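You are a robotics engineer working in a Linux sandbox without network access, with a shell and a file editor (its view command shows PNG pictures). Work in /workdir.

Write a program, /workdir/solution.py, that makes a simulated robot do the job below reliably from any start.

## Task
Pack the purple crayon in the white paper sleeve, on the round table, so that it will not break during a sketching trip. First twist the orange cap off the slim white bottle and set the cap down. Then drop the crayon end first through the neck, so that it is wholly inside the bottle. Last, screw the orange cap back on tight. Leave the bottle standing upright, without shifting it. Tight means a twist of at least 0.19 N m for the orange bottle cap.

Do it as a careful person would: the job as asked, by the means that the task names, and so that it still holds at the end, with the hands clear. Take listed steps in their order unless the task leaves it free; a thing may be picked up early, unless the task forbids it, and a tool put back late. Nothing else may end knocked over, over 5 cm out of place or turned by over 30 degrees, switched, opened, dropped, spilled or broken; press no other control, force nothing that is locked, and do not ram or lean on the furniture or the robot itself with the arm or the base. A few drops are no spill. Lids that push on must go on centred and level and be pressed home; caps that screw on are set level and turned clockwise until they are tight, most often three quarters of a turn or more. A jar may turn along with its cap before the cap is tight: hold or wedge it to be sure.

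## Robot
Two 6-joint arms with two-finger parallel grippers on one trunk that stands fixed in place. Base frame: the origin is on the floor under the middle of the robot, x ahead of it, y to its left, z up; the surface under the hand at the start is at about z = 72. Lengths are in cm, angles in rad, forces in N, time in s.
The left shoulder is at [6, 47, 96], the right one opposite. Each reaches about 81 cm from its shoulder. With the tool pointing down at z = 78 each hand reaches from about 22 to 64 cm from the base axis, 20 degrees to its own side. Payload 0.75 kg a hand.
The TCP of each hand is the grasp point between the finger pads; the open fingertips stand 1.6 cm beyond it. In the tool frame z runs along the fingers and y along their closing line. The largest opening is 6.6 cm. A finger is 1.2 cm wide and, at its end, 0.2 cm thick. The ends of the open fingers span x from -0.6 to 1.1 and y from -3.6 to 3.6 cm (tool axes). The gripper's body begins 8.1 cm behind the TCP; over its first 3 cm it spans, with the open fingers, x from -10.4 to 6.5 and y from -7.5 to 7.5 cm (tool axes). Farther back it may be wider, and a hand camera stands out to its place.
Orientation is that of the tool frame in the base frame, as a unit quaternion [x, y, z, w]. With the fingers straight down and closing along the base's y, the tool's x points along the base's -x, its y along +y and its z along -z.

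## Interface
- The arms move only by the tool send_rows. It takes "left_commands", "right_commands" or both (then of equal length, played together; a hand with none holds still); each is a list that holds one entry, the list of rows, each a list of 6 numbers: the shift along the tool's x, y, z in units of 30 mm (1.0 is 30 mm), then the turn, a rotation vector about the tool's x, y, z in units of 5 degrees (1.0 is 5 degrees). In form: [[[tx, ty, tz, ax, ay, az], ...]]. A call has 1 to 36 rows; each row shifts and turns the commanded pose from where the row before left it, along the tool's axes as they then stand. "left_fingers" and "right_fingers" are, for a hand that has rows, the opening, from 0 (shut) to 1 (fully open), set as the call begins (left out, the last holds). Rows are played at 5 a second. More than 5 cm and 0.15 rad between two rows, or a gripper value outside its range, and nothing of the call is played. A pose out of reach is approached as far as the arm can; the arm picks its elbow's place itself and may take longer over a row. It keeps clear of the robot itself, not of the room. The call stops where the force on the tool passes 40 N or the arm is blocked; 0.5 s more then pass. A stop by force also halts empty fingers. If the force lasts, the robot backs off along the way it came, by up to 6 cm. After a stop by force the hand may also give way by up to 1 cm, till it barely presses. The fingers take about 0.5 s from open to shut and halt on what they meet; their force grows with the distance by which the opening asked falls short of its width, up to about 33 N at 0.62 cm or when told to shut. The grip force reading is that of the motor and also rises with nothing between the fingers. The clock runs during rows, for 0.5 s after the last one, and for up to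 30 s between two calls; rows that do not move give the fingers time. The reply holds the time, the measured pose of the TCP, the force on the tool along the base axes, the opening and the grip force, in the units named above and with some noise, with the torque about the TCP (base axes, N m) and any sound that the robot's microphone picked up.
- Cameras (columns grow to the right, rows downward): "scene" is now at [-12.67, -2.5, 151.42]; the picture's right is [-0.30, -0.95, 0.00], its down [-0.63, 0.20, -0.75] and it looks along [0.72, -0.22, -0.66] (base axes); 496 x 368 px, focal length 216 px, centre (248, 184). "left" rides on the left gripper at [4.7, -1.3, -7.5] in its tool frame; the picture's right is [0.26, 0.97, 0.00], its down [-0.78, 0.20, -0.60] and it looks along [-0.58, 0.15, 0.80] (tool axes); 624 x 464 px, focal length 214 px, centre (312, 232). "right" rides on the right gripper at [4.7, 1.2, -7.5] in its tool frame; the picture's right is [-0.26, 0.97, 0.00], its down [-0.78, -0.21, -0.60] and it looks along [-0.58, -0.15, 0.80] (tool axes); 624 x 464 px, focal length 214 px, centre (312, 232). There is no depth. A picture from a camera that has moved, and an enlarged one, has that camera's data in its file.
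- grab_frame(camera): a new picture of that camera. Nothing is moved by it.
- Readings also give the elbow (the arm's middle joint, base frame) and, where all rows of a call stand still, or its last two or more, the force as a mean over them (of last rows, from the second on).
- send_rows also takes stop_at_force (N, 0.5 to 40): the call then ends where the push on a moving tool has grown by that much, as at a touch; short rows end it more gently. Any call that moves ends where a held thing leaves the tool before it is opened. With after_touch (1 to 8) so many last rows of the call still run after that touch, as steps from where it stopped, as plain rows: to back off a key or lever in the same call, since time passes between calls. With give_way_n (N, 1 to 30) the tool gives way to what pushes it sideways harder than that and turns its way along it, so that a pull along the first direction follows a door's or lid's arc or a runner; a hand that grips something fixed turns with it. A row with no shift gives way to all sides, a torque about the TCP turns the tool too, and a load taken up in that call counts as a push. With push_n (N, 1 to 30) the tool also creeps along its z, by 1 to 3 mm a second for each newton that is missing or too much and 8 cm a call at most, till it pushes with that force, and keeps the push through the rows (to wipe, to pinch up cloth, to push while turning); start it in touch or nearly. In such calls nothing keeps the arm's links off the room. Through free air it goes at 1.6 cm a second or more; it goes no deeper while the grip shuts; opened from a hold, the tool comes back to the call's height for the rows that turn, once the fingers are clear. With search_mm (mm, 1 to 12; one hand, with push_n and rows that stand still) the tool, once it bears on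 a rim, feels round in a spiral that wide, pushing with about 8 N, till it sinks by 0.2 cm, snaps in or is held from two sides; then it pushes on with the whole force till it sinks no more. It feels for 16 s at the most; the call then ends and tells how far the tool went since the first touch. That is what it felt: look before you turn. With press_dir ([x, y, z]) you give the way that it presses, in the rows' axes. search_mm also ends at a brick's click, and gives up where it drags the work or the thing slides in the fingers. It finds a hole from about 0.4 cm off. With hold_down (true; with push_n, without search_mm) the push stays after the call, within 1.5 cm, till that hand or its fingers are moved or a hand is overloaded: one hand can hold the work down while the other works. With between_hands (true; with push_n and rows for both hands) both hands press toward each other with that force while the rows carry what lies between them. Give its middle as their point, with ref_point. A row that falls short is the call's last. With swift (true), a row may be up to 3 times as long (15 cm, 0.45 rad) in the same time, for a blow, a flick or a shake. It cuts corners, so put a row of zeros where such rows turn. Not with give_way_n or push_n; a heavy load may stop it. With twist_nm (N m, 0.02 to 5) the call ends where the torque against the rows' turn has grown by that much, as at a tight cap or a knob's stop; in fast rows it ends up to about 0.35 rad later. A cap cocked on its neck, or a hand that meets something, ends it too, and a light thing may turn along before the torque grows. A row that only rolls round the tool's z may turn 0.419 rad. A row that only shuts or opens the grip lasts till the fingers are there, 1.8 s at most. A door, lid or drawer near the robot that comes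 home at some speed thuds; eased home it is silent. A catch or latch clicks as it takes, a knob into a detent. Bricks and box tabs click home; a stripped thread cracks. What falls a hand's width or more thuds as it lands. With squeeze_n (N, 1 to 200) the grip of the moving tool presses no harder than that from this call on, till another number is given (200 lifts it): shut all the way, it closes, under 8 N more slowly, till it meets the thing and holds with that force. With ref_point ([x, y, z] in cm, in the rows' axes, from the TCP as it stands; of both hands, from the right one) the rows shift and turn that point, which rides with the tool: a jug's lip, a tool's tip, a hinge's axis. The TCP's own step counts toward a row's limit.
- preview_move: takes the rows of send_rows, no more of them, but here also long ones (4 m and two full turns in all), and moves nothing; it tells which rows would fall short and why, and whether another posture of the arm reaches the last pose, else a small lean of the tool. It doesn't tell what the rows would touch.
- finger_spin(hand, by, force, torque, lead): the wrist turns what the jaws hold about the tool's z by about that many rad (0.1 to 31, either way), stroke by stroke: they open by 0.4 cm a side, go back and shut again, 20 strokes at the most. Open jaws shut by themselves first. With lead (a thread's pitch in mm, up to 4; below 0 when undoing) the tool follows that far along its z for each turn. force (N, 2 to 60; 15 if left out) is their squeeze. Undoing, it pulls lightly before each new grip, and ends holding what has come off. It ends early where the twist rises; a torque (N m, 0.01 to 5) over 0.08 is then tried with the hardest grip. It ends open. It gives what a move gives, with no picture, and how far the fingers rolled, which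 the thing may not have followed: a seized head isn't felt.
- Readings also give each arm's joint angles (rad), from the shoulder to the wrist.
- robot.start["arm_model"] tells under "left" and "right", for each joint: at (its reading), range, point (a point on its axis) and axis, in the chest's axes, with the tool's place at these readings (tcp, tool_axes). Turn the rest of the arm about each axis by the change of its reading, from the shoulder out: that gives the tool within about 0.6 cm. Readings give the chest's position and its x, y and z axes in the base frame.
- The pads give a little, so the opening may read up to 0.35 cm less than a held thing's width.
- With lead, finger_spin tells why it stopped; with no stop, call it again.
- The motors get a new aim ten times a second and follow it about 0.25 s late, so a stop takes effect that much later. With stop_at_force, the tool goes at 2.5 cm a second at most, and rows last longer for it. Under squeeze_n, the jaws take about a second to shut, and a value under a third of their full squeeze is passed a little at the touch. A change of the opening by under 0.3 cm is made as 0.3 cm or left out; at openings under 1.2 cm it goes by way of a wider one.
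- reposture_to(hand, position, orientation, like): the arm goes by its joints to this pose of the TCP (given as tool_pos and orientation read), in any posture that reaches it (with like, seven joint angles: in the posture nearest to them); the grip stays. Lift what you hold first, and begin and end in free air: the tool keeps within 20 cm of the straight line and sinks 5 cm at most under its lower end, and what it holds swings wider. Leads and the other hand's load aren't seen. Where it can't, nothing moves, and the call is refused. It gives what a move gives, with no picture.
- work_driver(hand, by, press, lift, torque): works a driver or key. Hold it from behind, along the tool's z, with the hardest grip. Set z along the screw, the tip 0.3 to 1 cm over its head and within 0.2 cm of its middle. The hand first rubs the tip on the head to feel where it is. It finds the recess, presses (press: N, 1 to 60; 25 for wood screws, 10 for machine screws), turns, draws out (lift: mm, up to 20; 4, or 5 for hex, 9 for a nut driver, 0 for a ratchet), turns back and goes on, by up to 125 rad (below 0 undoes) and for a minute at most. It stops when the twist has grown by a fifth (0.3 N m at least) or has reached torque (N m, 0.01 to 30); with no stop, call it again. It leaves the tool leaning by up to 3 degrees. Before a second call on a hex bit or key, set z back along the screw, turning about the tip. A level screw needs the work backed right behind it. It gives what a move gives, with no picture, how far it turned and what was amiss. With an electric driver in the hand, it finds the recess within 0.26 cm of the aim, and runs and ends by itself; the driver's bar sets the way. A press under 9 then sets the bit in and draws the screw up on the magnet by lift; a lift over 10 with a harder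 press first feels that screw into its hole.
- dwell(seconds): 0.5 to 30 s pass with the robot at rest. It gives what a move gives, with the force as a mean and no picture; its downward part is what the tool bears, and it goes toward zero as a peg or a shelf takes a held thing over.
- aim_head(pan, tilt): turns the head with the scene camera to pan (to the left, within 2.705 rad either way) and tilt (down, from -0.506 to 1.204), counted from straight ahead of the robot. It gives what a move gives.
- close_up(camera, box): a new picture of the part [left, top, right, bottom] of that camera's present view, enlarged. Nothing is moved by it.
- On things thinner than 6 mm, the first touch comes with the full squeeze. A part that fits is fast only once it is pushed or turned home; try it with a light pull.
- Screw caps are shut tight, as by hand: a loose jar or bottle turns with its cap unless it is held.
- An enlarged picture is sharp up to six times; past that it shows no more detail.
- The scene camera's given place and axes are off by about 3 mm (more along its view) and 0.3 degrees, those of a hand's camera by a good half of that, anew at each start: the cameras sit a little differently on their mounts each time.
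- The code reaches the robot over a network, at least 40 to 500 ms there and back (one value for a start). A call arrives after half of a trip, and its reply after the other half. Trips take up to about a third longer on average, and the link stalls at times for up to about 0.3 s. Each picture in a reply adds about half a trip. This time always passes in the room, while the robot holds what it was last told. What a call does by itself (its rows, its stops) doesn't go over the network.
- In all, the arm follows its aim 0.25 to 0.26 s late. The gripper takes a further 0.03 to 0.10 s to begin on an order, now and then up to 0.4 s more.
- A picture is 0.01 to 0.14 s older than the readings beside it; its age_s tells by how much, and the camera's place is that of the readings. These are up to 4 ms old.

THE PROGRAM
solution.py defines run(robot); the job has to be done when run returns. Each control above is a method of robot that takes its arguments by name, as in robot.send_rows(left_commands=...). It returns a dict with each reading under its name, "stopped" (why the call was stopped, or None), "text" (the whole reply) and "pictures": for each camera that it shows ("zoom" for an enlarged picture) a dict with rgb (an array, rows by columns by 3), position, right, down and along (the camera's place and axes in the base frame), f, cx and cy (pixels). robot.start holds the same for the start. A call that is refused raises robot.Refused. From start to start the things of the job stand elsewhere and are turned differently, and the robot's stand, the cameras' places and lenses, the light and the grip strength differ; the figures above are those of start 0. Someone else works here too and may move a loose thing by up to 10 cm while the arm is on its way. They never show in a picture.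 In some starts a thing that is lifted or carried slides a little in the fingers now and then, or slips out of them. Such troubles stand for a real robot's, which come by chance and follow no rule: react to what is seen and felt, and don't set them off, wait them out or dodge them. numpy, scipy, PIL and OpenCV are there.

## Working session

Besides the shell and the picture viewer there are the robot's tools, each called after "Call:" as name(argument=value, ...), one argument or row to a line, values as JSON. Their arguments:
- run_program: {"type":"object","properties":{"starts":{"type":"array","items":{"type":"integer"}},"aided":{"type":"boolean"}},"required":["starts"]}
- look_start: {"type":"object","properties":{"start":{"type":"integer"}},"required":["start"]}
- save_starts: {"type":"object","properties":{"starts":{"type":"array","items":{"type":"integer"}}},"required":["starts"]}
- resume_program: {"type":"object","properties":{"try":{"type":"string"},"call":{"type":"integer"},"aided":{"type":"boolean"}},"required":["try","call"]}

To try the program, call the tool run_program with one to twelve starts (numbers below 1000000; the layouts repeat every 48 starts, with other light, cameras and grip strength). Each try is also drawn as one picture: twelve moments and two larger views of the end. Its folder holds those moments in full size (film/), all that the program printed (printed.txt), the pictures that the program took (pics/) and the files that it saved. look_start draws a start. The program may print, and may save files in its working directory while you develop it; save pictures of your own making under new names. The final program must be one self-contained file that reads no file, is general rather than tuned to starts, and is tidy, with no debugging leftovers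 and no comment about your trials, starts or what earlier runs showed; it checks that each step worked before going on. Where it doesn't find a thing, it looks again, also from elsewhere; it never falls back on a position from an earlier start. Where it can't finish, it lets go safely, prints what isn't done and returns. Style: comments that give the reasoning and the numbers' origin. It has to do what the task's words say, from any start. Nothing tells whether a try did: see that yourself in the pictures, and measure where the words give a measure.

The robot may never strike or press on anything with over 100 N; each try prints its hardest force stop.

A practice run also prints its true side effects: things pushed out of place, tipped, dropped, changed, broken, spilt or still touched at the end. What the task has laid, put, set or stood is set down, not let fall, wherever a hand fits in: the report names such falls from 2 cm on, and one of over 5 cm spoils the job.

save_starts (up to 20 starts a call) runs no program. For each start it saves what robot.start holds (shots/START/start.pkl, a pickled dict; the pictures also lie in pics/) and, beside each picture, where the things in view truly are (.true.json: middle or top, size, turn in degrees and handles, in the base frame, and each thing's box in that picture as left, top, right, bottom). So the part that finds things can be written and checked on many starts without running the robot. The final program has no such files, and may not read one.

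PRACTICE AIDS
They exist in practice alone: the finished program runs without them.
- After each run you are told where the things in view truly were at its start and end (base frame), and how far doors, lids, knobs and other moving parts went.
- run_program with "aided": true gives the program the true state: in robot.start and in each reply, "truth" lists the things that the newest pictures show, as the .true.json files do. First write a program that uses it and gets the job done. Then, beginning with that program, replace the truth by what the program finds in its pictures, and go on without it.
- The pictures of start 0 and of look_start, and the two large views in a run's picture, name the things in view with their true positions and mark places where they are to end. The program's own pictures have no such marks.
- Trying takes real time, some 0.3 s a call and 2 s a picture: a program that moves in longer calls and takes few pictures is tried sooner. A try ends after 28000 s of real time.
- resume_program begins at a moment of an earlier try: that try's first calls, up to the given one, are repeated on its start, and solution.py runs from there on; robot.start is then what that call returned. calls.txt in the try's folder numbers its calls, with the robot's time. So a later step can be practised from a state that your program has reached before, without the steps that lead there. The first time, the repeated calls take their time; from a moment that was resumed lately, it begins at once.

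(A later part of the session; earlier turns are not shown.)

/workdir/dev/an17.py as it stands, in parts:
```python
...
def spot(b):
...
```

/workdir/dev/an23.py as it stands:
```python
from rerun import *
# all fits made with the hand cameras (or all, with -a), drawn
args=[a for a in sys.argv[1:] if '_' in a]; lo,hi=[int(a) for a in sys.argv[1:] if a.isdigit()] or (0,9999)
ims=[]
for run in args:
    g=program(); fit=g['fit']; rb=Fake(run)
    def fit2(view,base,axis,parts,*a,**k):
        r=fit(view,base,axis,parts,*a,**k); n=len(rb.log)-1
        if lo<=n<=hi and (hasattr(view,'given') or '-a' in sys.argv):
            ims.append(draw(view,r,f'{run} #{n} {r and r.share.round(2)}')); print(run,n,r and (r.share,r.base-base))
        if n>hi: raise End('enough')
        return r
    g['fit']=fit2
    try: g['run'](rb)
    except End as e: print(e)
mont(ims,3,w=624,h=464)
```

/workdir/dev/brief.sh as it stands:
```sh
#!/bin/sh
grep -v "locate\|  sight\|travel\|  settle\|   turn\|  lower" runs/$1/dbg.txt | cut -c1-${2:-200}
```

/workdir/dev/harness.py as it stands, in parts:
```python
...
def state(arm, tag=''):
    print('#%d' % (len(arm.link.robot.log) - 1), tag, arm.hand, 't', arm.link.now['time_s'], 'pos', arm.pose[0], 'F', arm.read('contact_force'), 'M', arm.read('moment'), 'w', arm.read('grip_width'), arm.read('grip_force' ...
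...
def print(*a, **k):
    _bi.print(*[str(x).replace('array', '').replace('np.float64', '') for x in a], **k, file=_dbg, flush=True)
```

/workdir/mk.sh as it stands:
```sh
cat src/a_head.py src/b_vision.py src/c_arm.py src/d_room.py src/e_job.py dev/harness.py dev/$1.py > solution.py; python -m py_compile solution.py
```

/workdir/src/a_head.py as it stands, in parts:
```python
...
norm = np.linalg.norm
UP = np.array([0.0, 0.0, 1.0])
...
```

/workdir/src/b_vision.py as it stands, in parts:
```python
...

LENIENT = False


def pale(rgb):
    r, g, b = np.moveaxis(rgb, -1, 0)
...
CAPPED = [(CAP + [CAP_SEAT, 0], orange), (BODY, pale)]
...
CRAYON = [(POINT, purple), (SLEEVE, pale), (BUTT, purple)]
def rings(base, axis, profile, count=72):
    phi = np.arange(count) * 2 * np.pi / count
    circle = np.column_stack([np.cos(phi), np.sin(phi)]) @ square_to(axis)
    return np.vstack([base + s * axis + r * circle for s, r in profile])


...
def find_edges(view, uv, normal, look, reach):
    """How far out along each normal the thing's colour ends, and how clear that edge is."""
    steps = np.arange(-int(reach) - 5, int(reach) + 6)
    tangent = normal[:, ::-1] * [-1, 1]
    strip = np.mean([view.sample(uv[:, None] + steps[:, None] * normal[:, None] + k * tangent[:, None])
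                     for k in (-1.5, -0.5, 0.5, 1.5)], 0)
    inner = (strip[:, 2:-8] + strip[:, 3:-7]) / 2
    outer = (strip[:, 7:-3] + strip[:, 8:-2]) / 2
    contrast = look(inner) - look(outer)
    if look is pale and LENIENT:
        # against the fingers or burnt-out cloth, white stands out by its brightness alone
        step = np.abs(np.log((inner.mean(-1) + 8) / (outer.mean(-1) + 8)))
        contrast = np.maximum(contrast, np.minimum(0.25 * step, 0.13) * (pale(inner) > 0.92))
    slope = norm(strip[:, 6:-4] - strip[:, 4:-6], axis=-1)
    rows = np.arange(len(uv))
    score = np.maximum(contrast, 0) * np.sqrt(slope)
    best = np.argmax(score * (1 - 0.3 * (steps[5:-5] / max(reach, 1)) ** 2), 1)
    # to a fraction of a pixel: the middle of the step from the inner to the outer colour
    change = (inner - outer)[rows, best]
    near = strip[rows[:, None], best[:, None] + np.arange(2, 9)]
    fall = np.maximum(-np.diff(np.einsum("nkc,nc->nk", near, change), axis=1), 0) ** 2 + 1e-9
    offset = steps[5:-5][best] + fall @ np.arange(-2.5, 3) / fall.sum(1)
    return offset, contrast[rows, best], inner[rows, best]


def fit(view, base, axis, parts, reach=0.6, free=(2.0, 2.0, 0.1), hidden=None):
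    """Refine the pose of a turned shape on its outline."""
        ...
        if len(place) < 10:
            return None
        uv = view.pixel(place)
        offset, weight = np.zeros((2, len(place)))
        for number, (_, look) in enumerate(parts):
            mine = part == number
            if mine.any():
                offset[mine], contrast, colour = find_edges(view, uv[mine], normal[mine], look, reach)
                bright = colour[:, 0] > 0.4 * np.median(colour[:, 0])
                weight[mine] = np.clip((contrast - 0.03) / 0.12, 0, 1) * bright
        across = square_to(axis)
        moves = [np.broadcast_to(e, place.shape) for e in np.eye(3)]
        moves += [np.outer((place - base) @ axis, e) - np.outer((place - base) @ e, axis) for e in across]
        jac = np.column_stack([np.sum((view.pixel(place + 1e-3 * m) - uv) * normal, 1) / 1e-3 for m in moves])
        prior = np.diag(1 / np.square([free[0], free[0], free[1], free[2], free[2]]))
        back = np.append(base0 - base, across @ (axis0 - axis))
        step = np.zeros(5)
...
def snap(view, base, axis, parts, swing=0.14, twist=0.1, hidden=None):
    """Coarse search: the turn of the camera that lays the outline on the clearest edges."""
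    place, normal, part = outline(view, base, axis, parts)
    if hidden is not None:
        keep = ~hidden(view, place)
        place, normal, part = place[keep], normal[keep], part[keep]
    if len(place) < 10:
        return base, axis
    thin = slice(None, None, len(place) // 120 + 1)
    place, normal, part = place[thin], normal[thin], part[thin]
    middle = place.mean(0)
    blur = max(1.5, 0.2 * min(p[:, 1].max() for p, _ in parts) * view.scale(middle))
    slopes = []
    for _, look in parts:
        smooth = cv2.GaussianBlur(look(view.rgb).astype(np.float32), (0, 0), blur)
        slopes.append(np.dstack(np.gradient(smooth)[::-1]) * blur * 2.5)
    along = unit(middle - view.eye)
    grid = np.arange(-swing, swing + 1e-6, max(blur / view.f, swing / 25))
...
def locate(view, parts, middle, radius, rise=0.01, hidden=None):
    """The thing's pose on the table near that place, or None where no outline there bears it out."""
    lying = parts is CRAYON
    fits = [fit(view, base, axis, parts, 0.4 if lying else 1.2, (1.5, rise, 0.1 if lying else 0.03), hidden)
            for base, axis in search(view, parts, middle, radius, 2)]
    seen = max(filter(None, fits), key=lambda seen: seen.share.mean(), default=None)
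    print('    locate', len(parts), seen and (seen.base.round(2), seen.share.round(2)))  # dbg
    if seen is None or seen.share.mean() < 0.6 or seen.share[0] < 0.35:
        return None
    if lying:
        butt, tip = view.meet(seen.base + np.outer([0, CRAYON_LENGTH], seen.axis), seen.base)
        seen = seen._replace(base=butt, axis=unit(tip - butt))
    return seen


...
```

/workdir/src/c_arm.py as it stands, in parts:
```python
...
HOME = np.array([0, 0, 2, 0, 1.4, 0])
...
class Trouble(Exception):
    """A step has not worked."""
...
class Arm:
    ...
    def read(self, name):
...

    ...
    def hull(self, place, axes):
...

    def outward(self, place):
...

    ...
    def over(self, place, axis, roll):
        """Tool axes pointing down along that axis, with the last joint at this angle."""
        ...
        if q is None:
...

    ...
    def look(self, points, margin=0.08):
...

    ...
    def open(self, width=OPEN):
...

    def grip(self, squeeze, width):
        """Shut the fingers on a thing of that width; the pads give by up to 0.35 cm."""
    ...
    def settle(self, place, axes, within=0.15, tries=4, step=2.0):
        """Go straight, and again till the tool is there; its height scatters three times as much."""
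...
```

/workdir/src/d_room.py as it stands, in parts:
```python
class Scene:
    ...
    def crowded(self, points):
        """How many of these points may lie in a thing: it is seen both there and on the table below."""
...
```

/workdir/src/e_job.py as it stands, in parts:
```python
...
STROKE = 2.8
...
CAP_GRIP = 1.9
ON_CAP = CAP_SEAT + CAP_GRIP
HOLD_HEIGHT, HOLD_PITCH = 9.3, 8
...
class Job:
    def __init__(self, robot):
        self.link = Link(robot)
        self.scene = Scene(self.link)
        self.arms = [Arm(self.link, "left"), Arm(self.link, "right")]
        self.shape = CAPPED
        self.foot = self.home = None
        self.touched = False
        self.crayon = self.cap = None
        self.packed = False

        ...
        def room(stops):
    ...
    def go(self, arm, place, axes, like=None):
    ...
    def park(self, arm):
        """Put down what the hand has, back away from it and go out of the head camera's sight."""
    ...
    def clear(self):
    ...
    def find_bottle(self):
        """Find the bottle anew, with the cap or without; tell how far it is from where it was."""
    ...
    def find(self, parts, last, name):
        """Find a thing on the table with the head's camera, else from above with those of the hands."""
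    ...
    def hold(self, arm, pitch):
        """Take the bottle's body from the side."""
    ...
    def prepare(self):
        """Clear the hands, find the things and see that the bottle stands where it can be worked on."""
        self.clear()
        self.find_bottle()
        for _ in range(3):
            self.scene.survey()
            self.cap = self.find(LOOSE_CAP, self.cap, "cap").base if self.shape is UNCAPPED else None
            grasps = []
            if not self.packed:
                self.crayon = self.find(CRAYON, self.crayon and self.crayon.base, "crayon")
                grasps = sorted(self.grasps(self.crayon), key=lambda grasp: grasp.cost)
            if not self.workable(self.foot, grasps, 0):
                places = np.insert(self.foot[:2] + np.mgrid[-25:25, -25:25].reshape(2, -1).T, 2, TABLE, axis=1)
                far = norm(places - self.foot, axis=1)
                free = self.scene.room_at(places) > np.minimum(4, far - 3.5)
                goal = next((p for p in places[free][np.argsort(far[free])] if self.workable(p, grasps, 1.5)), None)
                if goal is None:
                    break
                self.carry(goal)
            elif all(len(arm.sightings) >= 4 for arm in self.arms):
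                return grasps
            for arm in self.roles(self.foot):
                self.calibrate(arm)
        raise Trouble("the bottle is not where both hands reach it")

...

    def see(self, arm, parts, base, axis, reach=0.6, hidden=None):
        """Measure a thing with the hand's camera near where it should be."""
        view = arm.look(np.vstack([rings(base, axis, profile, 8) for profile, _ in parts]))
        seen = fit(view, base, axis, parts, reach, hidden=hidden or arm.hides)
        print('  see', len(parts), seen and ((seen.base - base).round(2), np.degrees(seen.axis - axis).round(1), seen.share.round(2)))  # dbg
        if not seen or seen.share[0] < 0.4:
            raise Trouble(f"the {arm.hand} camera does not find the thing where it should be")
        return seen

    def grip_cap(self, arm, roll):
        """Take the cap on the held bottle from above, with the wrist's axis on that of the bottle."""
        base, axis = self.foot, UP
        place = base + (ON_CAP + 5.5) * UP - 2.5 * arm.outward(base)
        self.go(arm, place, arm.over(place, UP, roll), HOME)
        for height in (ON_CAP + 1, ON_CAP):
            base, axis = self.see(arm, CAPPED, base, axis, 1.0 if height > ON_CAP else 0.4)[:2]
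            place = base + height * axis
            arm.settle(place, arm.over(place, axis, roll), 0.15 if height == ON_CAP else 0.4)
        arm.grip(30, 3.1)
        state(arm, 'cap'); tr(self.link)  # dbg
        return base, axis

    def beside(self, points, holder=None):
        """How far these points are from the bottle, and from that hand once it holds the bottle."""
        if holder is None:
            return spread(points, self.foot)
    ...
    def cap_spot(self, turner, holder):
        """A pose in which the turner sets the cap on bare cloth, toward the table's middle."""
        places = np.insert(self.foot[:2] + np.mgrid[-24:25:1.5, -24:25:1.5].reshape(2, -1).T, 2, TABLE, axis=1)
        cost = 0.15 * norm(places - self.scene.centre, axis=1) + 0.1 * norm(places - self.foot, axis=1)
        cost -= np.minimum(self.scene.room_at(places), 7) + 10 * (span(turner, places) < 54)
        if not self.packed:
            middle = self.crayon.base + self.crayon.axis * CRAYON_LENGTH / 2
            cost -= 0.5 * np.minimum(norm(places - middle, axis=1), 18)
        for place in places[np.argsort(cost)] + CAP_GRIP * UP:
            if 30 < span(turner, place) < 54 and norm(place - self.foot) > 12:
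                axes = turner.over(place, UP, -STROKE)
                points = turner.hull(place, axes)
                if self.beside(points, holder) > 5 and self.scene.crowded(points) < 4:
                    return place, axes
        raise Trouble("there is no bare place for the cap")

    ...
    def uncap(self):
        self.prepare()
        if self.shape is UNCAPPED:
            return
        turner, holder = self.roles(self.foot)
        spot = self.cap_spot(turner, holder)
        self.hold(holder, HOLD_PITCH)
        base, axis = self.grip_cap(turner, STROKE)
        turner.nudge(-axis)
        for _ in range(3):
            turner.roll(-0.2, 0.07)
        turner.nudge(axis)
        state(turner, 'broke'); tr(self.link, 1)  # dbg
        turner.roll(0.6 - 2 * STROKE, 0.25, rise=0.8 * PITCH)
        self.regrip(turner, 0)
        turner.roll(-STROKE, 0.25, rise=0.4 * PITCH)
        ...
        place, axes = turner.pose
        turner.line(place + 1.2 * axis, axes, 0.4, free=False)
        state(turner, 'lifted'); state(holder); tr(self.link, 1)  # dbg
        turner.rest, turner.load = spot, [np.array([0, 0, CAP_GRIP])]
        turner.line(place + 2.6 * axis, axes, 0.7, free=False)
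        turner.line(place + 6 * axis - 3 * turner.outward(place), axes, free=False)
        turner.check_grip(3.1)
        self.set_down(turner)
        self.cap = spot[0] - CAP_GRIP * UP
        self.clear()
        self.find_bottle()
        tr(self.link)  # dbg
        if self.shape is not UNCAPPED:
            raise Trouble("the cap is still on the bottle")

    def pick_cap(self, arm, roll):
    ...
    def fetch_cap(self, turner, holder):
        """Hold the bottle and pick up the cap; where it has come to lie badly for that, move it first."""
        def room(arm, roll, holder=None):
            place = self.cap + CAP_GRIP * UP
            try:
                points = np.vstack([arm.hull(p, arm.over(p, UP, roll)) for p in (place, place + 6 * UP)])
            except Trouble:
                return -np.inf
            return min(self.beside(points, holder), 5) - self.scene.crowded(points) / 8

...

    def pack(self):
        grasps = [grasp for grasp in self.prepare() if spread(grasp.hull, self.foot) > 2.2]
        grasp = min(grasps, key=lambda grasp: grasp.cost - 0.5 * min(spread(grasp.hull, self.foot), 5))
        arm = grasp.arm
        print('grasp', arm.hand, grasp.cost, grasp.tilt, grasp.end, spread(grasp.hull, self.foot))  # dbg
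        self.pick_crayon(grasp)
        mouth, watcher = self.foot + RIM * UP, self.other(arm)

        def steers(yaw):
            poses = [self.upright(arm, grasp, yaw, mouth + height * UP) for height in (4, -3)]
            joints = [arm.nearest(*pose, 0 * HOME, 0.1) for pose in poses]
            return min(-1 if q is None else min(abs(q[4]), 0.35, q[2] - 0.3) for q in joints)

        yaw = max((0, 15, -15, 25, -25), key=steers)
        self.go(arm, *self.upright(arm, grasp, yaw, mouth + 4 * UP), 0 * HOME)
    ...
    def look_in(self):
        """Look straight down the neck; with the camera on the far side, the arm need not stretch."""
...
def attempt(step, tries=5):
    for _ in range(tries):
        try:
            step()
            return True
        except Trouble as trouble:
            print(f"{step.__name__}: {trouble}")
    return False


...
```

```bash
cd /workdir && sh dev/brief.sh 025_start0 230 | sed -n '/== done take/,$p'; cd dev;  python an23.py 025_start0 105 121
```

```text
== done take the cap off
grasp left 0.125 22 1 8.908599421357303
pack: the crayon is not where it was
grasp left 0.125 22 1 13.606749263657855
    sink [ 0.17 -0.02  0.45] [-0.1, 3.7, 2.6]
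    sink [ 0.18 -0.06  0.84] [-5.0, 15.4, 7.2]
#126 crayon left t 169.3 pos [31.68 -3.29 73.81] F [-6.8, 21.2, 5.3] M [-0.28, -0.14, -0.16] w 0.68 27.0 q [1.211, 1.073, 0.0, 0.935, -0.38, 1.183, -1.323]
   truth [('empty ', [49.3, -11.9, 79.5], -56.0, 0), ('orange', [38.6, -25.5, 73.2], 74.0, 0), ('crayon', [33.2, -3.0, 72.5], 22.0, 129)]
   refused [-1.21  0.95  0.93  0.36  1.32  1.39] [-1.08  0.64  1.12  1.15  0.62 -1.41]
  watch (([ 0.23,  0.12, -0.07]), ([1.  , 0.73]))
    held [ 0.15 -0.24 -0.03] [0.64 0.03 1.  ]
  in hand [[-3.47, -0.0, 0.02], [5.05, -0.0, 3.47]] -> [[-3.16, 0.0, -0.23], [5.19, -0.0, 3.28]] mid [-0.57  0.06  9.09]
   truth [('empty ', [49.3, -11.9, 79.5], -56.0, 0), ('orange', [38.6, -25.5, 73.2], 74.0, 0), ('crayon', [48.8, -11.8, 96.2], -16.0, 89)]
  watch (([ 0.25,  0.18, -0.09]), ([1.  , 0.59]))
    held [0. 0. 0.] [0.93 0.34 0.9 ]
  in hand [[-3.16, 0.0, -0.23], [5.19, -0.0, 3.28]] -> [[-3.22, -0.0, -0.22], [5.01, -0.0, 3.24]] mid [ 0.02 -0.    5.78]
   truth [('empty ', [49.3, -11.9, 79.5], -56.0, 0), ('orange', [38.6, -25.5, 73.2], 74.0, 0), ('crayon', [49.4, -11.8, 92.8], 23.0, 90)]
  watch (([ 0.26,  0.19, -0.1 ]), ([0.99, 0.53]))
    held [-0.3  -0.24  0.06] [0.   0.48 0.75]
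  in hand [[-3.22, -0.0, -0.22], [5.01, -0.0, 3.24]] -> [[-3.32, 0.0, -0.2], [5.4, 0.0, 3.24]] mid [-0.15  0.01  1.06]
   truth [('empty ', [49.3, -11.9, 79.5], -56.0, 0), ('orange', [38.6, -25.5, 73.2], 74.0, 0), ('crayon', [49.3, -11.8, 88.2], 49.0, 90)]
  #139 send_rows None ['heard: thud']
    inside [0.81 0.94 1.   0.96 0.92]
== done drop the crayon in
#158 cap picked right t 212.9 pos [ 38.26 -25.34  73.83] F [-1.2, -2.2, -0.2] M [0.2, -0.13, -0.03] w 2.92 32.7 q [0.59, 0.572, 0.0, 1.936, -0.002, 0.623, 0.798]
   truth [('empty ', [49.3, -11.9, 79.5], -56.0, 0), ('orange', [38.6, -25.5, 73.3], 74.0, 0), ('crayon', [49.7, -12.0, 77.0], 163.0, 93)]
    sink [0.13 0.02 0.32] [-1.5, -0.8, 0.7]
    sink [0.36 0.12 0.71] [6.6, 2.5, 3.3]
#176 hold left t 244.8 pos [ 48.85 -11.86  81.57] F [-11.6, 13.2, 6.9] M [0.09, 0.07, 0.04] w 2.65 33.1 q [0.92, 1.148, 0.0, 1.087, 0.035, -0.511, 0.037]
   truth [('empty ', [49.2, -11.9, 79.6], -54.0, 1), ('orange', [55.5, -26.8, 73.2], -95.0, 0), ('crayon', [48.9, -12.0, 77.1], 6.0, 84)]
#184 cap picked right t 255.3 pos [ 55.15 -26.63  73.86] F [9.7, 3.7, 0.1] M [-0.23, 0.31, 0.04] w 2.92 32.7 q [0.391, 0.925, 0.0, 1.187, 0.0, 1.018, -2.801]
   truth [('empty ', [49.3, -11.9, 79.6], -54.0, 1), ('orange', [55.6, -26.8, 73.3], -95.0, 0), ('crayon', [49.0, -12.0, 77.1], 4.0, 84)]
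  seat 0 [-0.02 -0.04  1.94] [ 0.1 -0. ] off [-1.57 -1.36 -0.02] 19.18 [ 48.96 -11.83  72.07] [-0.6 -0. ] [1.] [0.74 0.4 ]
   truth [('empty ', [49.4, -11.9, 79.6], -54.0, 1), ('orange', [47.7, -13.3, 92.5], -79.0, 0), ('crayon', [49.0, -12.0, 77.1], 3.0, 84)]
  seat 0 [-0.09 -0.05  1.9 ] [ 0.3 -0.3] off [-0.11 -0.01 -0.  ] 15.62 [ 48.96 -11.81  72.09] [-0.3 -0.1] [0.97] [0.77 0.  ]
   truth [('empty ', [49.4, -11.9, 79.6], -54.0, 1), ('orange', [49.3, -11.9, 89.0], -79.0, 0), ('crayon', [49.1, -12.0, 77.1], 3.0, 84)]
    sink [0.02 0.04 0.08] [8.1, 7.0, 2.2]
    sink [-0.02  0.02 -0.08] [5.6, 3.2, 0.7]
    sink [-0.01  0.05  0.04] [8.2, 7.0, 1.8]
    sink [0.03 0.09 0.45] [-0.7, -0.3, 2.3]
#195 seated 13.55 right t 269.4 pos [ 49.02 -11.76  87.54] F [-0.7, -0.3, 2.3] M [0.05, -0.18, 0.02] w 2.92 33.0 q [0.684, 0.806, 0.0, 0.93, 0.0, 1.379, -2.803]
   truth [('empty ', [49.4, -11.8, 79.5], -54.0, 0), ('orange', [49.4, -11.8, 86.9], -79.0, 0), ('crayon', [49.0, -11.8, 77.0], 30.0, 90)]
   truth [('empty ', [49.3, -11.9, 79.6], -59.0, 1), ('orange', [49.2, -11.9, 86.7], 11.0, 1), ('crayon', [49.4, -12.0, 77.0], 162.0, 96)]
   truth [('empty ', [49.3, -11.9, 79.5], -58.0, 0), ('orange', [49.3, -11.9, 86.6], 11.0, 0), ('crayon', [49.4, -12.0, 77.0], 164.0, 96)]
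== done screw the cap on tight
#233 hold right t 326.0 pos [ 48.81 -11.78  81.36] F [-4.5, -3.3, 4.8] M [-0.28, 0.33, -0.04] w 2.77 32.6 q [0.686, 0.742, 0.0, 2.002, -0.002, -0.925, 0.073]
   truth [('empty ', [49.4, -11.8, 79.6], -58.0, 0), ('orange', [49.3, -11.9, 86.7], 11.0, 0), ('crayon', [49.5, -12.0, 77.1], 163.0, 96)]
    sink [0.02 0.06 0.32] [-1.6, -1.2, -2.4]
    sink [0.12 0.11 0.71] [-4.2, -2.8, 1.6]
#239 carried right t 334.1 pos [ 53.77 -11.96  81.27] F [-4.2, -2.8, 1.6] M [0.31, -0.38, -0.11] w 2.77 33.3 q [0.632, 0.808, 0.0, 1.841, 0.002, -0.846, 0.075]
   truth [('empty ', [54.3, -12.1, 79.5], -61.0, 0), ('orange', [54.3, -12.1, 86.6], 9.0, 0), ('crayon', [54.4, -12.2, 77.0], 158.0, 96)]
   truth [('empty ', [54.3, -12.0, 79.5], -61.0, 0), ('orange', [54.3, -12.0, 86.6], 9.0, 0), ('crayon', [54.4, -12.2, 77.0], 158.0, 96)]
The crayon is packed and the cap is tight.
025_start0 108 (array([0.7 , 0.93, 0.6 ]), array([ 0.11, -0.03,  0.07]))
025_start0 108 (array([0.17, 0.94, 0.  ]), array([-0.51, -0.21,  0.21]))
025_start0 110 (array([0.  , 0.69, 0.22]), array([-0.04, -0.09,  0.1 ]))
025_start0 110 (array([0.54, 1.  , 0.  ]), array([-0.27,  0.94,  0.05]))
025_start0 118 (array([0.61, 0.94, 0.3 ]), array([-0.08,  0.04,  0.11]))
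025_start0 118 (array([0.3 , 0.87, 0.  ]), array([-0.44, -0.19,  0.22]))
025_start0 120 (array([0.59, 0.92, 0.64]), array([0.25, 0.16, 0.07]))
025_start0 120 (array([0.04, 0.88, 0.27]), array([-0.22,  0.08,  0.28]))
enough
```

View /workdir/m.png

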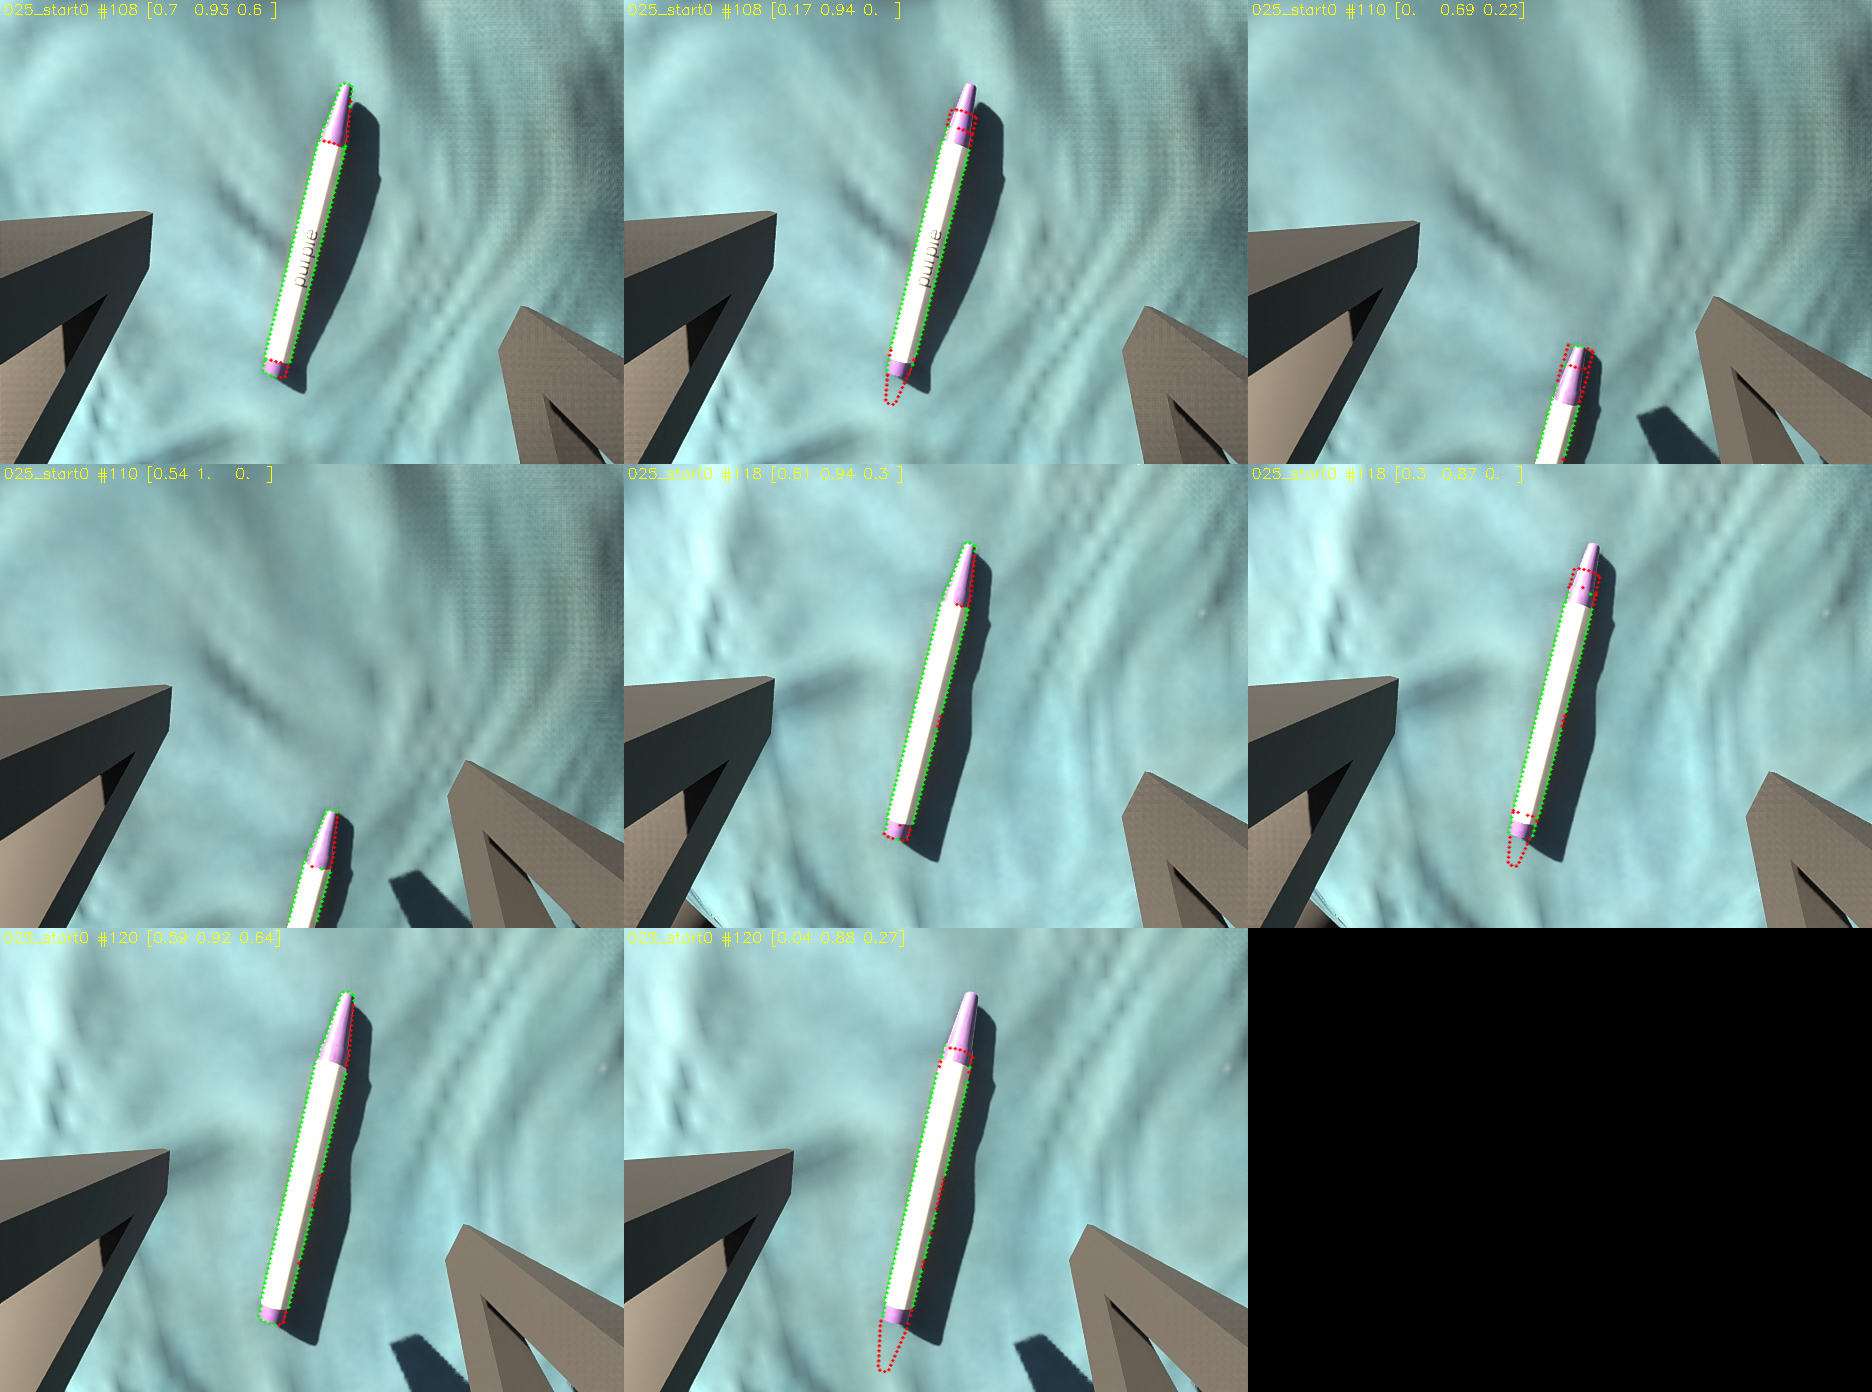

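```bash
cd /workdir && python - <<'E'
s=open('src/b_vision.py').read()
s=s.replace("LENIENT = False\n\n\n","").replace(" and LENIENT","")
s=s.replace("bright = colour[:, 0] > 0.4 * np.median(colour[:, 0])","bright = (colour[:, 0] > 0.4 * np.median(colour[:, 0])) | (look is purple)")
s=s.replace("seen.share.mean() < 0.6 or","seen.share.mean() < 0.55 or")
open('src/b_vision.py','w').write(s)
s=open('src/e_job.py').read()
s=s.replace("self.crayon = self.cap = None","self.crayon = self.cap = self.spot = None")
s=s.replace('''        self.cap = spot[0] - CAP_GRIP * UP
        self.clear()''','''        self.clear()''')
s=s.replace('''                    return place, axes
        raise Trouble("there is no bare''','''                    self.cap = self.spot = place - CAP_GRIP * UP
                    return place, axes
        raise Trouble("there is no bare''')
old=s[s.index("        def room(arm, roll, holder=None):"):s.index("        self.hold(holder, HOLD_PITCH)\n        self.pick_cap(turner, -STROKE)")]
new='''        def hull(roll):
            places = self.cap + np.outer([CAP_GRIP, CAP_GRIP + 6], UP)
            return np.vstack([turner.hull(place, turner.over(place, UP, roll)) for place in places])

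        if self.spot is None or norm(self.cap - self.spot) > 2.5 or self.beside(hull(-STROKE), holder) < 2.5:
            self.pick_cap(turner, max(np.linspace(-STROKE, STROKE, 15), key=lambda roll:
                                      min(self.beside(hull(roll)), 5) - self.scene.crowded(hull(roll)) / 8))
            turner.rest = self.cap_spot(turner, holder)
            self.park(turner)
'''
s=s.replace(old,new)
old=s[s.index("    def see(self, arm"):s.index("        arm.grip(30, 3.1)\n        state(arm, 'cap')")]
new='''    def grip_cap(self, arm, roll):
        """Take the cap on the held bottle from above, with the wrist's axis on that of the bottle."""
        base = self.foot
        place = base + (ON_CAP + 5.5) * UP - 2.5 * arm.outward(base)
        self.go(arm, place, arm.over(place, UP, roll), HOME)
        for height, reach, within in ((ON_CAP + 1, 1.0, 0.4), (ON_CAP, 0.4, 0.15)):
            view = arm.look(rings(base, UP, [(0, 1.5), (16, 1.5)], 8))
            seen = fit(view, base, UP, CAPPED, reach, (0.7, 0.7, 0.015), arm.hides)
            print('  see', seen and ((seen.base - base).round(2), np.degrees(seen.axis[:2]).round(1), seen.share.round(2)))  # dbg
            if not seen or seen.share[0] < 0.4:
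                raise Trouble(f"the {arm.hand} camera does not find the cap on the bottle")
            axis = seen.axis
            base = seen.base + ON_CAP * (axis - UP)
            place = seen.base + height * axis
            arm.settle(place, arm.over(place, axis, roll), within)
'''
s=s.replace(old,new)
s=s.replace("        return base, axis\n\n    def beside","        return axis\n\n    def beside").replace("base, axis = self.grip_cap(turner, STROKE)","axis = self.grip_cap(turner, STROKE)")
s=s.replace('''    def pack(self):
''','''    def pack(self):
        self.clear()
        self.find_bottle()
        if not self.scene.find(CRAYON, self.crayon.base) and self.look_in():
            self.packed = True   # it slipped from the fingers, but into the neck
            return
''')
s=s.replace("        except Trouble as trouble:\n            print(f\"{step.__name__}: {trouble}\")","        except Exception as trouble:\n            import traceback; isinstance(trouble, Trouble) or print('CRASH', traceback.format_exc())  # dbg\n            print(f\"{step.__name__}: {trouble}\")")
open('src/e_job.py','w').write(s)
E
sh mk.sh full; grep -n "self.see\|self.cap =" src/e_job.py
```

```text
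30:        self.crayon = self.cap = self.spot = None
272:            self.cap = self.find(LOOSE_CAP, self.cap, "cap").base if self.shape is UNCAPPED else None
332:                    self.cap = self.spot = place - CAP_GRIP * UP
```

Call:
run_program(
  starts=[9,2,5,7,11,12,14,15,16,18,21,22],
  aided=true,
)

```text
start 9: the program ran to its end; ended at 498 s after 333 calls; force stops 0; side effects: none; picture: runs/026_start9/film.png
truly, at the start (base frame, cm): empty varnish bottle middle [39.0, -15.7, 79.5], turned 86.0 degrees; crayon middle [31.5, 7.2, 72.4], turned -150.0 degrees; orange bottle cap middle [39.0, -15.7, 86.6], turned 86.0 degrees; narrow white paintbrush middle [62.2, 11.1, 79.2], turned -157.0 degrees; black round paintbrush middle [67.0, 8.5, 84.4], turned -153.0 degrees; capped round paintbrush middle [68.4, 10.0, 85.7], turned -147.0 degrees
truly, at the end (base frame, cm): empty varnish bottle middle [39.3, -15.4, 79.5], turned 86.0 degrees; crayon middle [39.3, -15.5, 76.9], turned -110.0 degrees; white bottle cap middle [30.0, -40.0, 73.1], turned -135.0 degrees; orange bottle cap middle [39.3, -15.4, 86.6], turned -102.0 degrees; water tub middle [39.7, -59.0, 78.2], turned -153.0 degrees

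start 2: the program ran to its end; ended at 320 s after 224 calls; force stops 0; side effects: none; picture: runs/026_start2/film.png
truly, at the start (base frame, cm): empty varnish bottle middle [41.4, -22.6, 79.5], turned 176.0 degrees; crayon middle [36.6, 10.5, 72.4], turned 81.0 degrees; orange bottle cap middle [41.4, -22.6, 86.6], turned 176.0 degrees; white bottle cap middle [30.0, -40.0, 73.1], turned -135.0 degrees; water tub middle [39.8, -59.0, 78.2], turned -153.0 degrees; narrow white paintbrush middle [62.2, 11.1, 79.2], turned -157.0 degrees; paint tube middle [54.6, -48.5, 72.7], turned 130.0 degrees; black round paintbrush middle [67.0, 8.5, 84.4], turned -153.0 degrees
truly, at the end (base frame, cm): empty varnish bottle middle [41.7, -22.6, 79.5], turned 174.0 degrees; crayon middle [41.9, -22.6, 77.0], turned 145.0 degrees; orange bottle cap middle [41.7, -22.6, 86.6], turned 23.0 degrees; white bottle cap middle [30.0, -40.0, 73.1], turned -135.0 degrees; water tub middle [39.8, -59.0, 78.2], turned -153.0 degrees; paint tube middle [54.6, -48.5, 72.7], turned 130.0 degrees
truly, parts that move: charcoal box tray slides from 0 (shut) to 82 (open) mm: 0 at the start, 0 to 0 on the way, 0 at the end

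start 5: the program ran to its end; ended at 243 s after 182 calls; force stops 0; side effects: none; picture: runs/026_start5/film.png
truly, at the start (base frame, cm): empty varnish bottle middle [36.3, -7.4, 79.5], turned 33.0 degrees; crayon middle [49.4, 8.6, 72.4], turned -103.0 degrees; orange bottle cap middle [36.3, -7.4, 86.6], turned 33.0 degrees; white bottle cap middle [30.0, -40.0, 73.1], turned -135.0 degrees; narrow white paintbrush middle [62.2, 11.1, 79.2], turned -157.0 degrees; wide orange flat paintbrush middle [65.4, 18.1, 83.9], turned -107.0 degrees
truly, at the end (base frame, cm): empty varnish bottle middle [36.5, -7.6, 79.5], turned 28.0 degrees; crayon middle [36.4, -7.7, 76.9], turned -82.0 degrees; white bottle cap middle [30.0, -40.0, 73.1], turned -135.0 degrees; water tub middle [39.7, -59.0, 78.2], turned -153.0 degrees; orange bottle cap middle [36.5, -7.6, 86.6], turned -115.0 degrees; paint tube middle [54.6, -48.5, 72.7], turned 130.0 degrees

start 7: the program ran to its end; ended at 312 s after 231 calls; force stops 0; side effects: none; picture: runs/026_start7/film.png
truly, at the start (base frame, cm): empty varnish bottle middle [53.1, -13.8, 79.5], turned -75.0 degrees; crayon middle [42.0, -12.4, 72.4], turned -130.0 degrees; orange bottle cap middle [53.1, -13.8, 86.6], turned -75.0 degrees; white bottle cap middle [26.4, -43.6, 73.1], turned -135.0 degrees; narrow white paintbrush middle [58.6, 7.6, 79.2], turned -157.0 degrees; black round paintbrush middle [63.5, 4.9, 84.4], turned -153.0 degrees; capped round paintbrush middle [64.9, 6.4, 85.7], turned -147.0 degrees; wide orange flat paintbrush middle [61.9, 14.6, 83.9], turned -107.0 degrees; wide white paintbrush middle [61.6, 7.6, 79.3], turned -138.0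 degrees; fine round paintbrush middle [63.8, 6.0, 83.2], turned -130.0 degrees; brown round paintbrush middle [64.2, 6.4, 82.8], turned -130.0 degrees; dark flat paintbrush middle [63.4, 13.2, 83.5], turned -115.0 degrees; small dark flat paintbrush middle [62.9, 12.4, 81.7], turned -114.0 degrees; orange round paintbrush middle [65.0, 8.5, 84.0], turned -142.0 degrees; medium flat paintbrush middle [63.7, 11.4, 82.1], turned -99.0 degrees; red brush pot middle [59.7, 9.0, 77.0], turned -135.0 degrees
truly, at the end (base frame, cm): empty varnish bottle middle [53.3, -13.7, 79.5], turned -77.0 degrees; crayon middle [53.0, -14.1, 77.0], turned -30.0 degrees; white bottle cap middle [26.4, -43.6, 73.1], turned -135.0 degrees; water tub middle [36.2, -62.5, 78.2], turned -153.0 degrees; orange bottle cap middle [53.3, -13.7, 86.6], turned 137.0 degrees; paint tube middle [51.1, -52.1, 72.7], turned 130.0 degrees
truly, parts that move: charcoal box tray slides from 0 (shut) to 82 (open) mm: 0 at the start, 0 to 0 on the way, 0 at the end

start 11: the program ran to its end; ended at 264 s after 190 calls; force stops 0; side effects: none; picture: runs/026_start11/film.png
truly, at the start (base frame, cm): empty varnish bottle middle [42.6, -4.4, 79.5], turned -156.0 degrees; crayon middle [41.4, 9.0, 72.4], turned -36.0 degrees; orange bottle cap middle [42.6, -4.4, 86.6], turned -156.0 degrees; narrow white paintbrush middle [62.2, 11.1, 79.2], turned -157.0 degrees; wide orange flat paintbrush middle [65.4, 18.1, 83.9], turned -107.0 degrees; white bottle cap middle [30.0, -40.0, 73.1], turned -135.0 degrees; dark flat paintbrush middle [66.9, 16.8, 83.5], turned -115.0 degrees; black round paintbrush middle [67.0, 8.5, 84.4], turned -153.0 degrees; capped round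 paintbrush middle [68.4, 10.0, 85.7], turned -147.0 degrees; wide white paintbrush middle [65.2, 11.2, 79.3], turned -138.0 degrees; small dark flat paintbrush middle [66.5, 16.0, 81.7], turned -114.0 degrees; fine round paintbrush middle [67.3, 9.6, 83.2], turned -130.0 degrees; medium flat paintbrush middle [67.2, 14.9, 82.1], turned -99.0 degrees; brown round paintbrush middle [67.7, 9.9, 82.8], turned -130.0 degrees; orange round paintbrush middle [68.5, 12.0, 84.0], turned -142.0 degrees; red brush pot middle [63.2, 12.6, 77.0], turned -135.0 degrees
truly, at the end (base frame, cm): empty varnish bottle middle [42.3, -4.6, 79.5], turned -170.0 degrees; crayon middle [42.0, -4.6, 77.0], turned 14.0 degrees; white bottle cap middle [30.0, -40.0, 73.1], turned -135.0 degrees; water tub middle [39.7, -59.0, 78.2], turned -153.0 degrees; orange bottle cap middle [42.3, -4.6, 86.6], turned 31.0 degrees; paint tube middle [54.6, -48.5, 72.7], turned 130.0 degrees

start 12: the program ran to its end; ended at 266 s after 180 calls; force stops 0; side effects: none; picture: runs/026_start12/film.png
truly, at the start (base frame, cm): empty varnish bottle middle [37.6, -6.2, 79.5], turned -153.0 degrees; crayon middle [51.1, -4.6, 72.4], turned -75.0 degrees; orange bottle cap middle [37.6, -6.2, 86.6], turned -153.0 degrees; white bottle cap middle [30.0, -40.0, 73.1], turned -135.0 degrees
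truly, at the end (base frame, cm): empty varnish bottle middle [37.9, -6.3, 79.5], turned -152.0 degrees; crayon middle [38.0, -6.4, 76.9], turned -50.0 degrees; white bottle cap middle [30.0, -40.0, 73.1], turned -135.0 degrees; water tub middle [39.7, -59.0, 78.2], turned -153.0 degrees; orange bottle cap middle [37.9, -6.3, 86.6], turned 52.0 degrees

start 14: the program ran to its end; ended at 416 s after 312 calls; force stops 0; side effects: none; picture: runs/026_start14/film.png
truly, at the start (base frame, cm): empty varnish bottle middle [46.6, -23.1, 79.5], turned -177.0 degrees; crayon middle [42.9, -9.3, 72.4], turned -17.0 degrees; orange bottle cap middle [46.6, -23.1, 86.6], turned -177.0 degrees; white bottle cap middle [30.0, -40.0, 73.1], turned -135.0 degrees; water tub middle [39.7, -59.0, 78.2], turned -153.0 degrees; paint tube middle [54.6, -48.5, 72.7], turned 130.0 degrees; tube cap middle [58.2, -45.5, 73.1], turned 130.0 degrees; paint tube middle [56.2, -50.3, 72.7], turned 130.0 degrees; paint tube middle [57.8, -52.0, 72.7], turned 130.0 degrees
truly, at the end (base frame, cm): empty varnish bottle middle [47.0, -22.9, 79.5], turned -177.0 degrees; white bottle cap middle [30.0, -40.0, 73.1], turned -135.0 degrees; orange bottle cap middle [47.0, -22.9, 86.6], turned 33.0 degrees; water tub middle [39.7, -59.0, 78.2], turned -153.0 degrees
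truly, parts that move: charcoal box tray slides from 0 (shut) to 82 (open) mm: 0 at the start, 0 to 0 on the way, 0 at the end

start 15: the program ran to its end; ended at 244 s after 181 calls; force stops 0; side effects: none; picture: runs/026_start15/film.png
truly, at the start (base frame, cm): empty varnish bottle middle [43.6, 7.9, 79.5], turned -22.0 degrees; crayon middle [35.6, 19.9, 72.4], turned 107.0 degrees; orange bottle cap middle [43.6, 7.9, 86.6], turned -22.0 degrees; capped round paintbrush middle [46.3, 50.4, 85.7], turned -102.0 degrees; black round paintbrush middle [46.4, 48.4, 84.4], turned -108.0 degrees; narrow white paintbrush middle [41.1, 46.8, 79.2], turned -112.0 degrees; fine round paintbrush middle [45.8, 49.3, 83.2], turned -85.0 degrees; brown round paintbrush middle [45.8, 49.9, 82.8], turned -85.0 degrees; wide white paintbrush middle [43.2, 49.0, 79.3], turned -93.0 degrees; orange round paintbrush middle [44.9, 52.0, 84.0], turned -97.0 degrees; wide orange flat paintbrush middle [38.4, 54.1, 83.9], turned -62.0 degrees; dark flat paintbrush middle [40.5, 54.2, 83.5], turned -70.0 degrees; medium flat paintbrush middle [41.9, 53.1, 82.1], turned -54.0 degrees; small dark flat paintbrush middle [40.7, 53.3, 81.7], turned -69.0 degrees; red brush pot middle [40.8, 48.6, 77.0], turned -90.0 degrees; white bottle cap middle [54.5, -12.1, 73.1], turned -90.0 degrees
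truly, at the end (base frame, cm): empty varnish bottle middle [43.5, 7.6, 79.5], turned -26.0 degrees; crayon middle [43.6, 7.6, 77.0], turned -37.0 degrees; wide orange flat paintbrush middle [38.4, 54.1, 83.9], turned -62.0 degrees; narrow white paintbrush middle [41.1, 46.8, 79.2], turned -112.0 degrees; dark flat paintbrush middle [40.5, 54.2, 83.5], turned -70.0 degrees; capped round paintbrush middle [46.3, 50.4, 85.7], turned -102.0 degrees; small dark flat paintbrush middle [40.7, 53.3, 81.7], turned -69.0 degrees; black round paintbrush middle [46.4, 48.4, 84.4], turned -108.0 degrees; medium flat paintbrush middle [41.9, 53.1, 82.1], turned -54.0 degrees; fine round paintbrush middle [45.8, 49.3, 83.2], turned -85.0 degrees; wide white paintbrush middle [43.2, 49.0, 79.3], turned -93.0 degrees; orange round paintbrush middle [44.9, 52.0, 84.0], turned -97.0 degrees; brown round paintbrush middle [45.8, 49.9, 82.8], turned -85.0 degrees; red brush pot middle [40.8, 48.6, 77.0], turned -90.0 degrees; orange bottle cap middle [43.5, 7.6, 86.6], turned 179.0 degrees; dark putty eraser middle [55.8, 41.8, 72.9]

start 16: the program ran to its end; ended at 413 s after 297 calls; force stops 0; side effects: none; picture: runs/026_start16/film.png
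truly, at the start (base frame, cm): empty varnish bottle middle [47.0, -26.9, 79.5], turned 22.0 degrees; crayon middle [40.4, 5.2, 72.4], turned -135.0 degrees; orange bottle cap middle [47.0, -26.9, 86.6], turned 22.0 degrees; tube cap middle [54.7, -49.0, 73.1], turned 130.0 degrees; paint tube middle [51.1, -52.1, 72.7], turned 130.0 degrees; white bottle cap middle [26.4, -43.6, 73.1], turned -135.0 degrees; water tub middle [36.2, -62.5, 78.2], turned -153.0 degrees; tube cap middle [56.2, -50.8, 73.1], turned 130.0 degrees; paint tube middle [52.6, -53.8, 72.7], turned 130.0 degrees; paint tube middle [61.7, -42.4, 72.7], turned 131.0 degrees; tube cap middle [57.8, -52.5, 73.1], turned 130.0 degrees; paint tube middle [54.2, -55.6, 72.7], turned 130.0 degrees; narrow white paintbrush middle [58.6, 7.6, 79.2], turned -157.0 degrees; paint tube middle [63.1, -44.3, 72.7], turned 131.0 degrees; tube cap middle [65.3, -39.3, 73.1], turned 131.0 degrees; tube cap middle [59.2, -54.5, 73.1], turned 130.0 degrees
truly, at the end (base frame, cm): empty varnish bottle middle [47.1, -26.8, 79.5], turned 19.0 degrees; crayon middle [46.8, -26.6, 77.0], turned 119.0 degrees; orange bottle cap middle [47.1, -26.8, 86.6], turned -130.0 degrees; white bottle cap middle [26.4, -43.6, 73.1], turned -135.0 degrees; water tub middle [36.2, -62.5, 78.2], turned -153.0 degrees; paint tube middle [51.1, -52.1, 72.7], turned 130.0 degrees; tube cap middle [54.7, -49.0, 73.1], turned 130.0 degrees
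truly, parts that move: charcoal box tray slides from 0 (shut) to 82 (open) mm: 0 at the start, 0 to 0 on the way, 0 at the end

start 18: the program ran to its end; ended at 382 s after 219 calls; force stops 0; side effects: none; picture: runs/026_start18/film.png
truly, at the start (base frame, cm): empty varnish bottle middle [56.4, -24.7, 79.5], turned 24.0 degrees; crayon middle [50.2, 5.9, 72.4], turned 136.0 degrees; orange bottle cap middle [56.4, -24.7, 86.6], turned 24.0 degrees
truly, at the end (base frame, cm): empty varnish bottle middle [56.5, -24.8, 79.5], turned 25.0 degrees; crayon middle [56.8, -25.0, 77.0], turned 27.0 degrees; white bottle cap middle [33.5, -43.6, 73.1], turned -135.0 degrees; orange bottle cap middle [56.5, -24.8, 86.6], turned -118.0 degrees; water tub middle [43.3, -62.5, 78.2], turned -153.0 degrees
truly, parts that move: charcoal box tray slides from 0 (shut) to 82 (open) mm: 0 at the start, 0 to 0 on the way, 0 at the end

start 21: the program ran to its end; ended at 324 s after 225 calls; force stops 0; side effects: none; picture: runs/026_start21/film.png
truly, at the start (base frame, cm): empty varnish bottle middle [47.9, -16.8, 79.5], turned 144.0 degrees; crayon middle [56.6, -4.6, 72.4], turned -154.0 degrees; orange bottle cap middle [47.9, -16.8, 86.6], turned 144.0 degrees; white bottle cap middle [30.0, -40.0, 73.1], turned -135.0 degrees; narrow white paintbrush middle [62.2, 11.1, 79.2], turned -157.0 degrees
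truly, at the end (base frame, cm): empty varnish bottle middle [48.1, -16.7, 79.5], turned 146.0 degrees; crayon middle [48.0, -16.9, 77.0], turned -63.0 degrees; white bottle cap middle [30.0, -40.0, 73.1], turned -135.0 degrees; orange bottle cap middle [48.1, -16.7, 86.6], turned 8.0 degrees; water tub middle [39.7, -59.0, 78.2], turned -153.0 degrees
truly, parts that move: charcoal box tray slides from 0 (shut) to 82 (open) mm: 0 at the start, 0 to 0 on the way, 0 at the end

start 22: the program ran to its end; ended at 267 s after 186 calls; force stops 0; side effects: none; picture: runs/026_start22/film.png
truly, at the start (base frame, cm): empty varnish bottle middle [33.7, -10.5, 79.5], turned -160.0 degrees; crayon middle [43.7, -0.8, 72.4], turned 30.0 degrees; orange bottle cap middle [33.7, -10.5, 86.6], turned -160.0 degrees; white bottle cap middle [30.0, -40.0, 73.1], turned -135.0 degrees; narrow white paintbrush middle [62.2, 11.1, 79.2], turned -157.0 degrees
truly, at the end (base frame, cm): empty varnish bottle middle [33.8, -10.3, 79.5], turned -153.0 degrees; crayon middle [33.5, -10.4, 77.0], turned 44.0 degrees; white bottle cap middle [30.0, -40.0, 73.1], turned -135.0 degrees; orange bottle cap middle [33.8, -10.3, 86.6], turned 50.0 degrees; water tub middle [39.7, -59.0, 78.2], turned -153.0 degrees; paint tube middle [54.6, -48.5, 72.7], turned 130.0 degrees
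```

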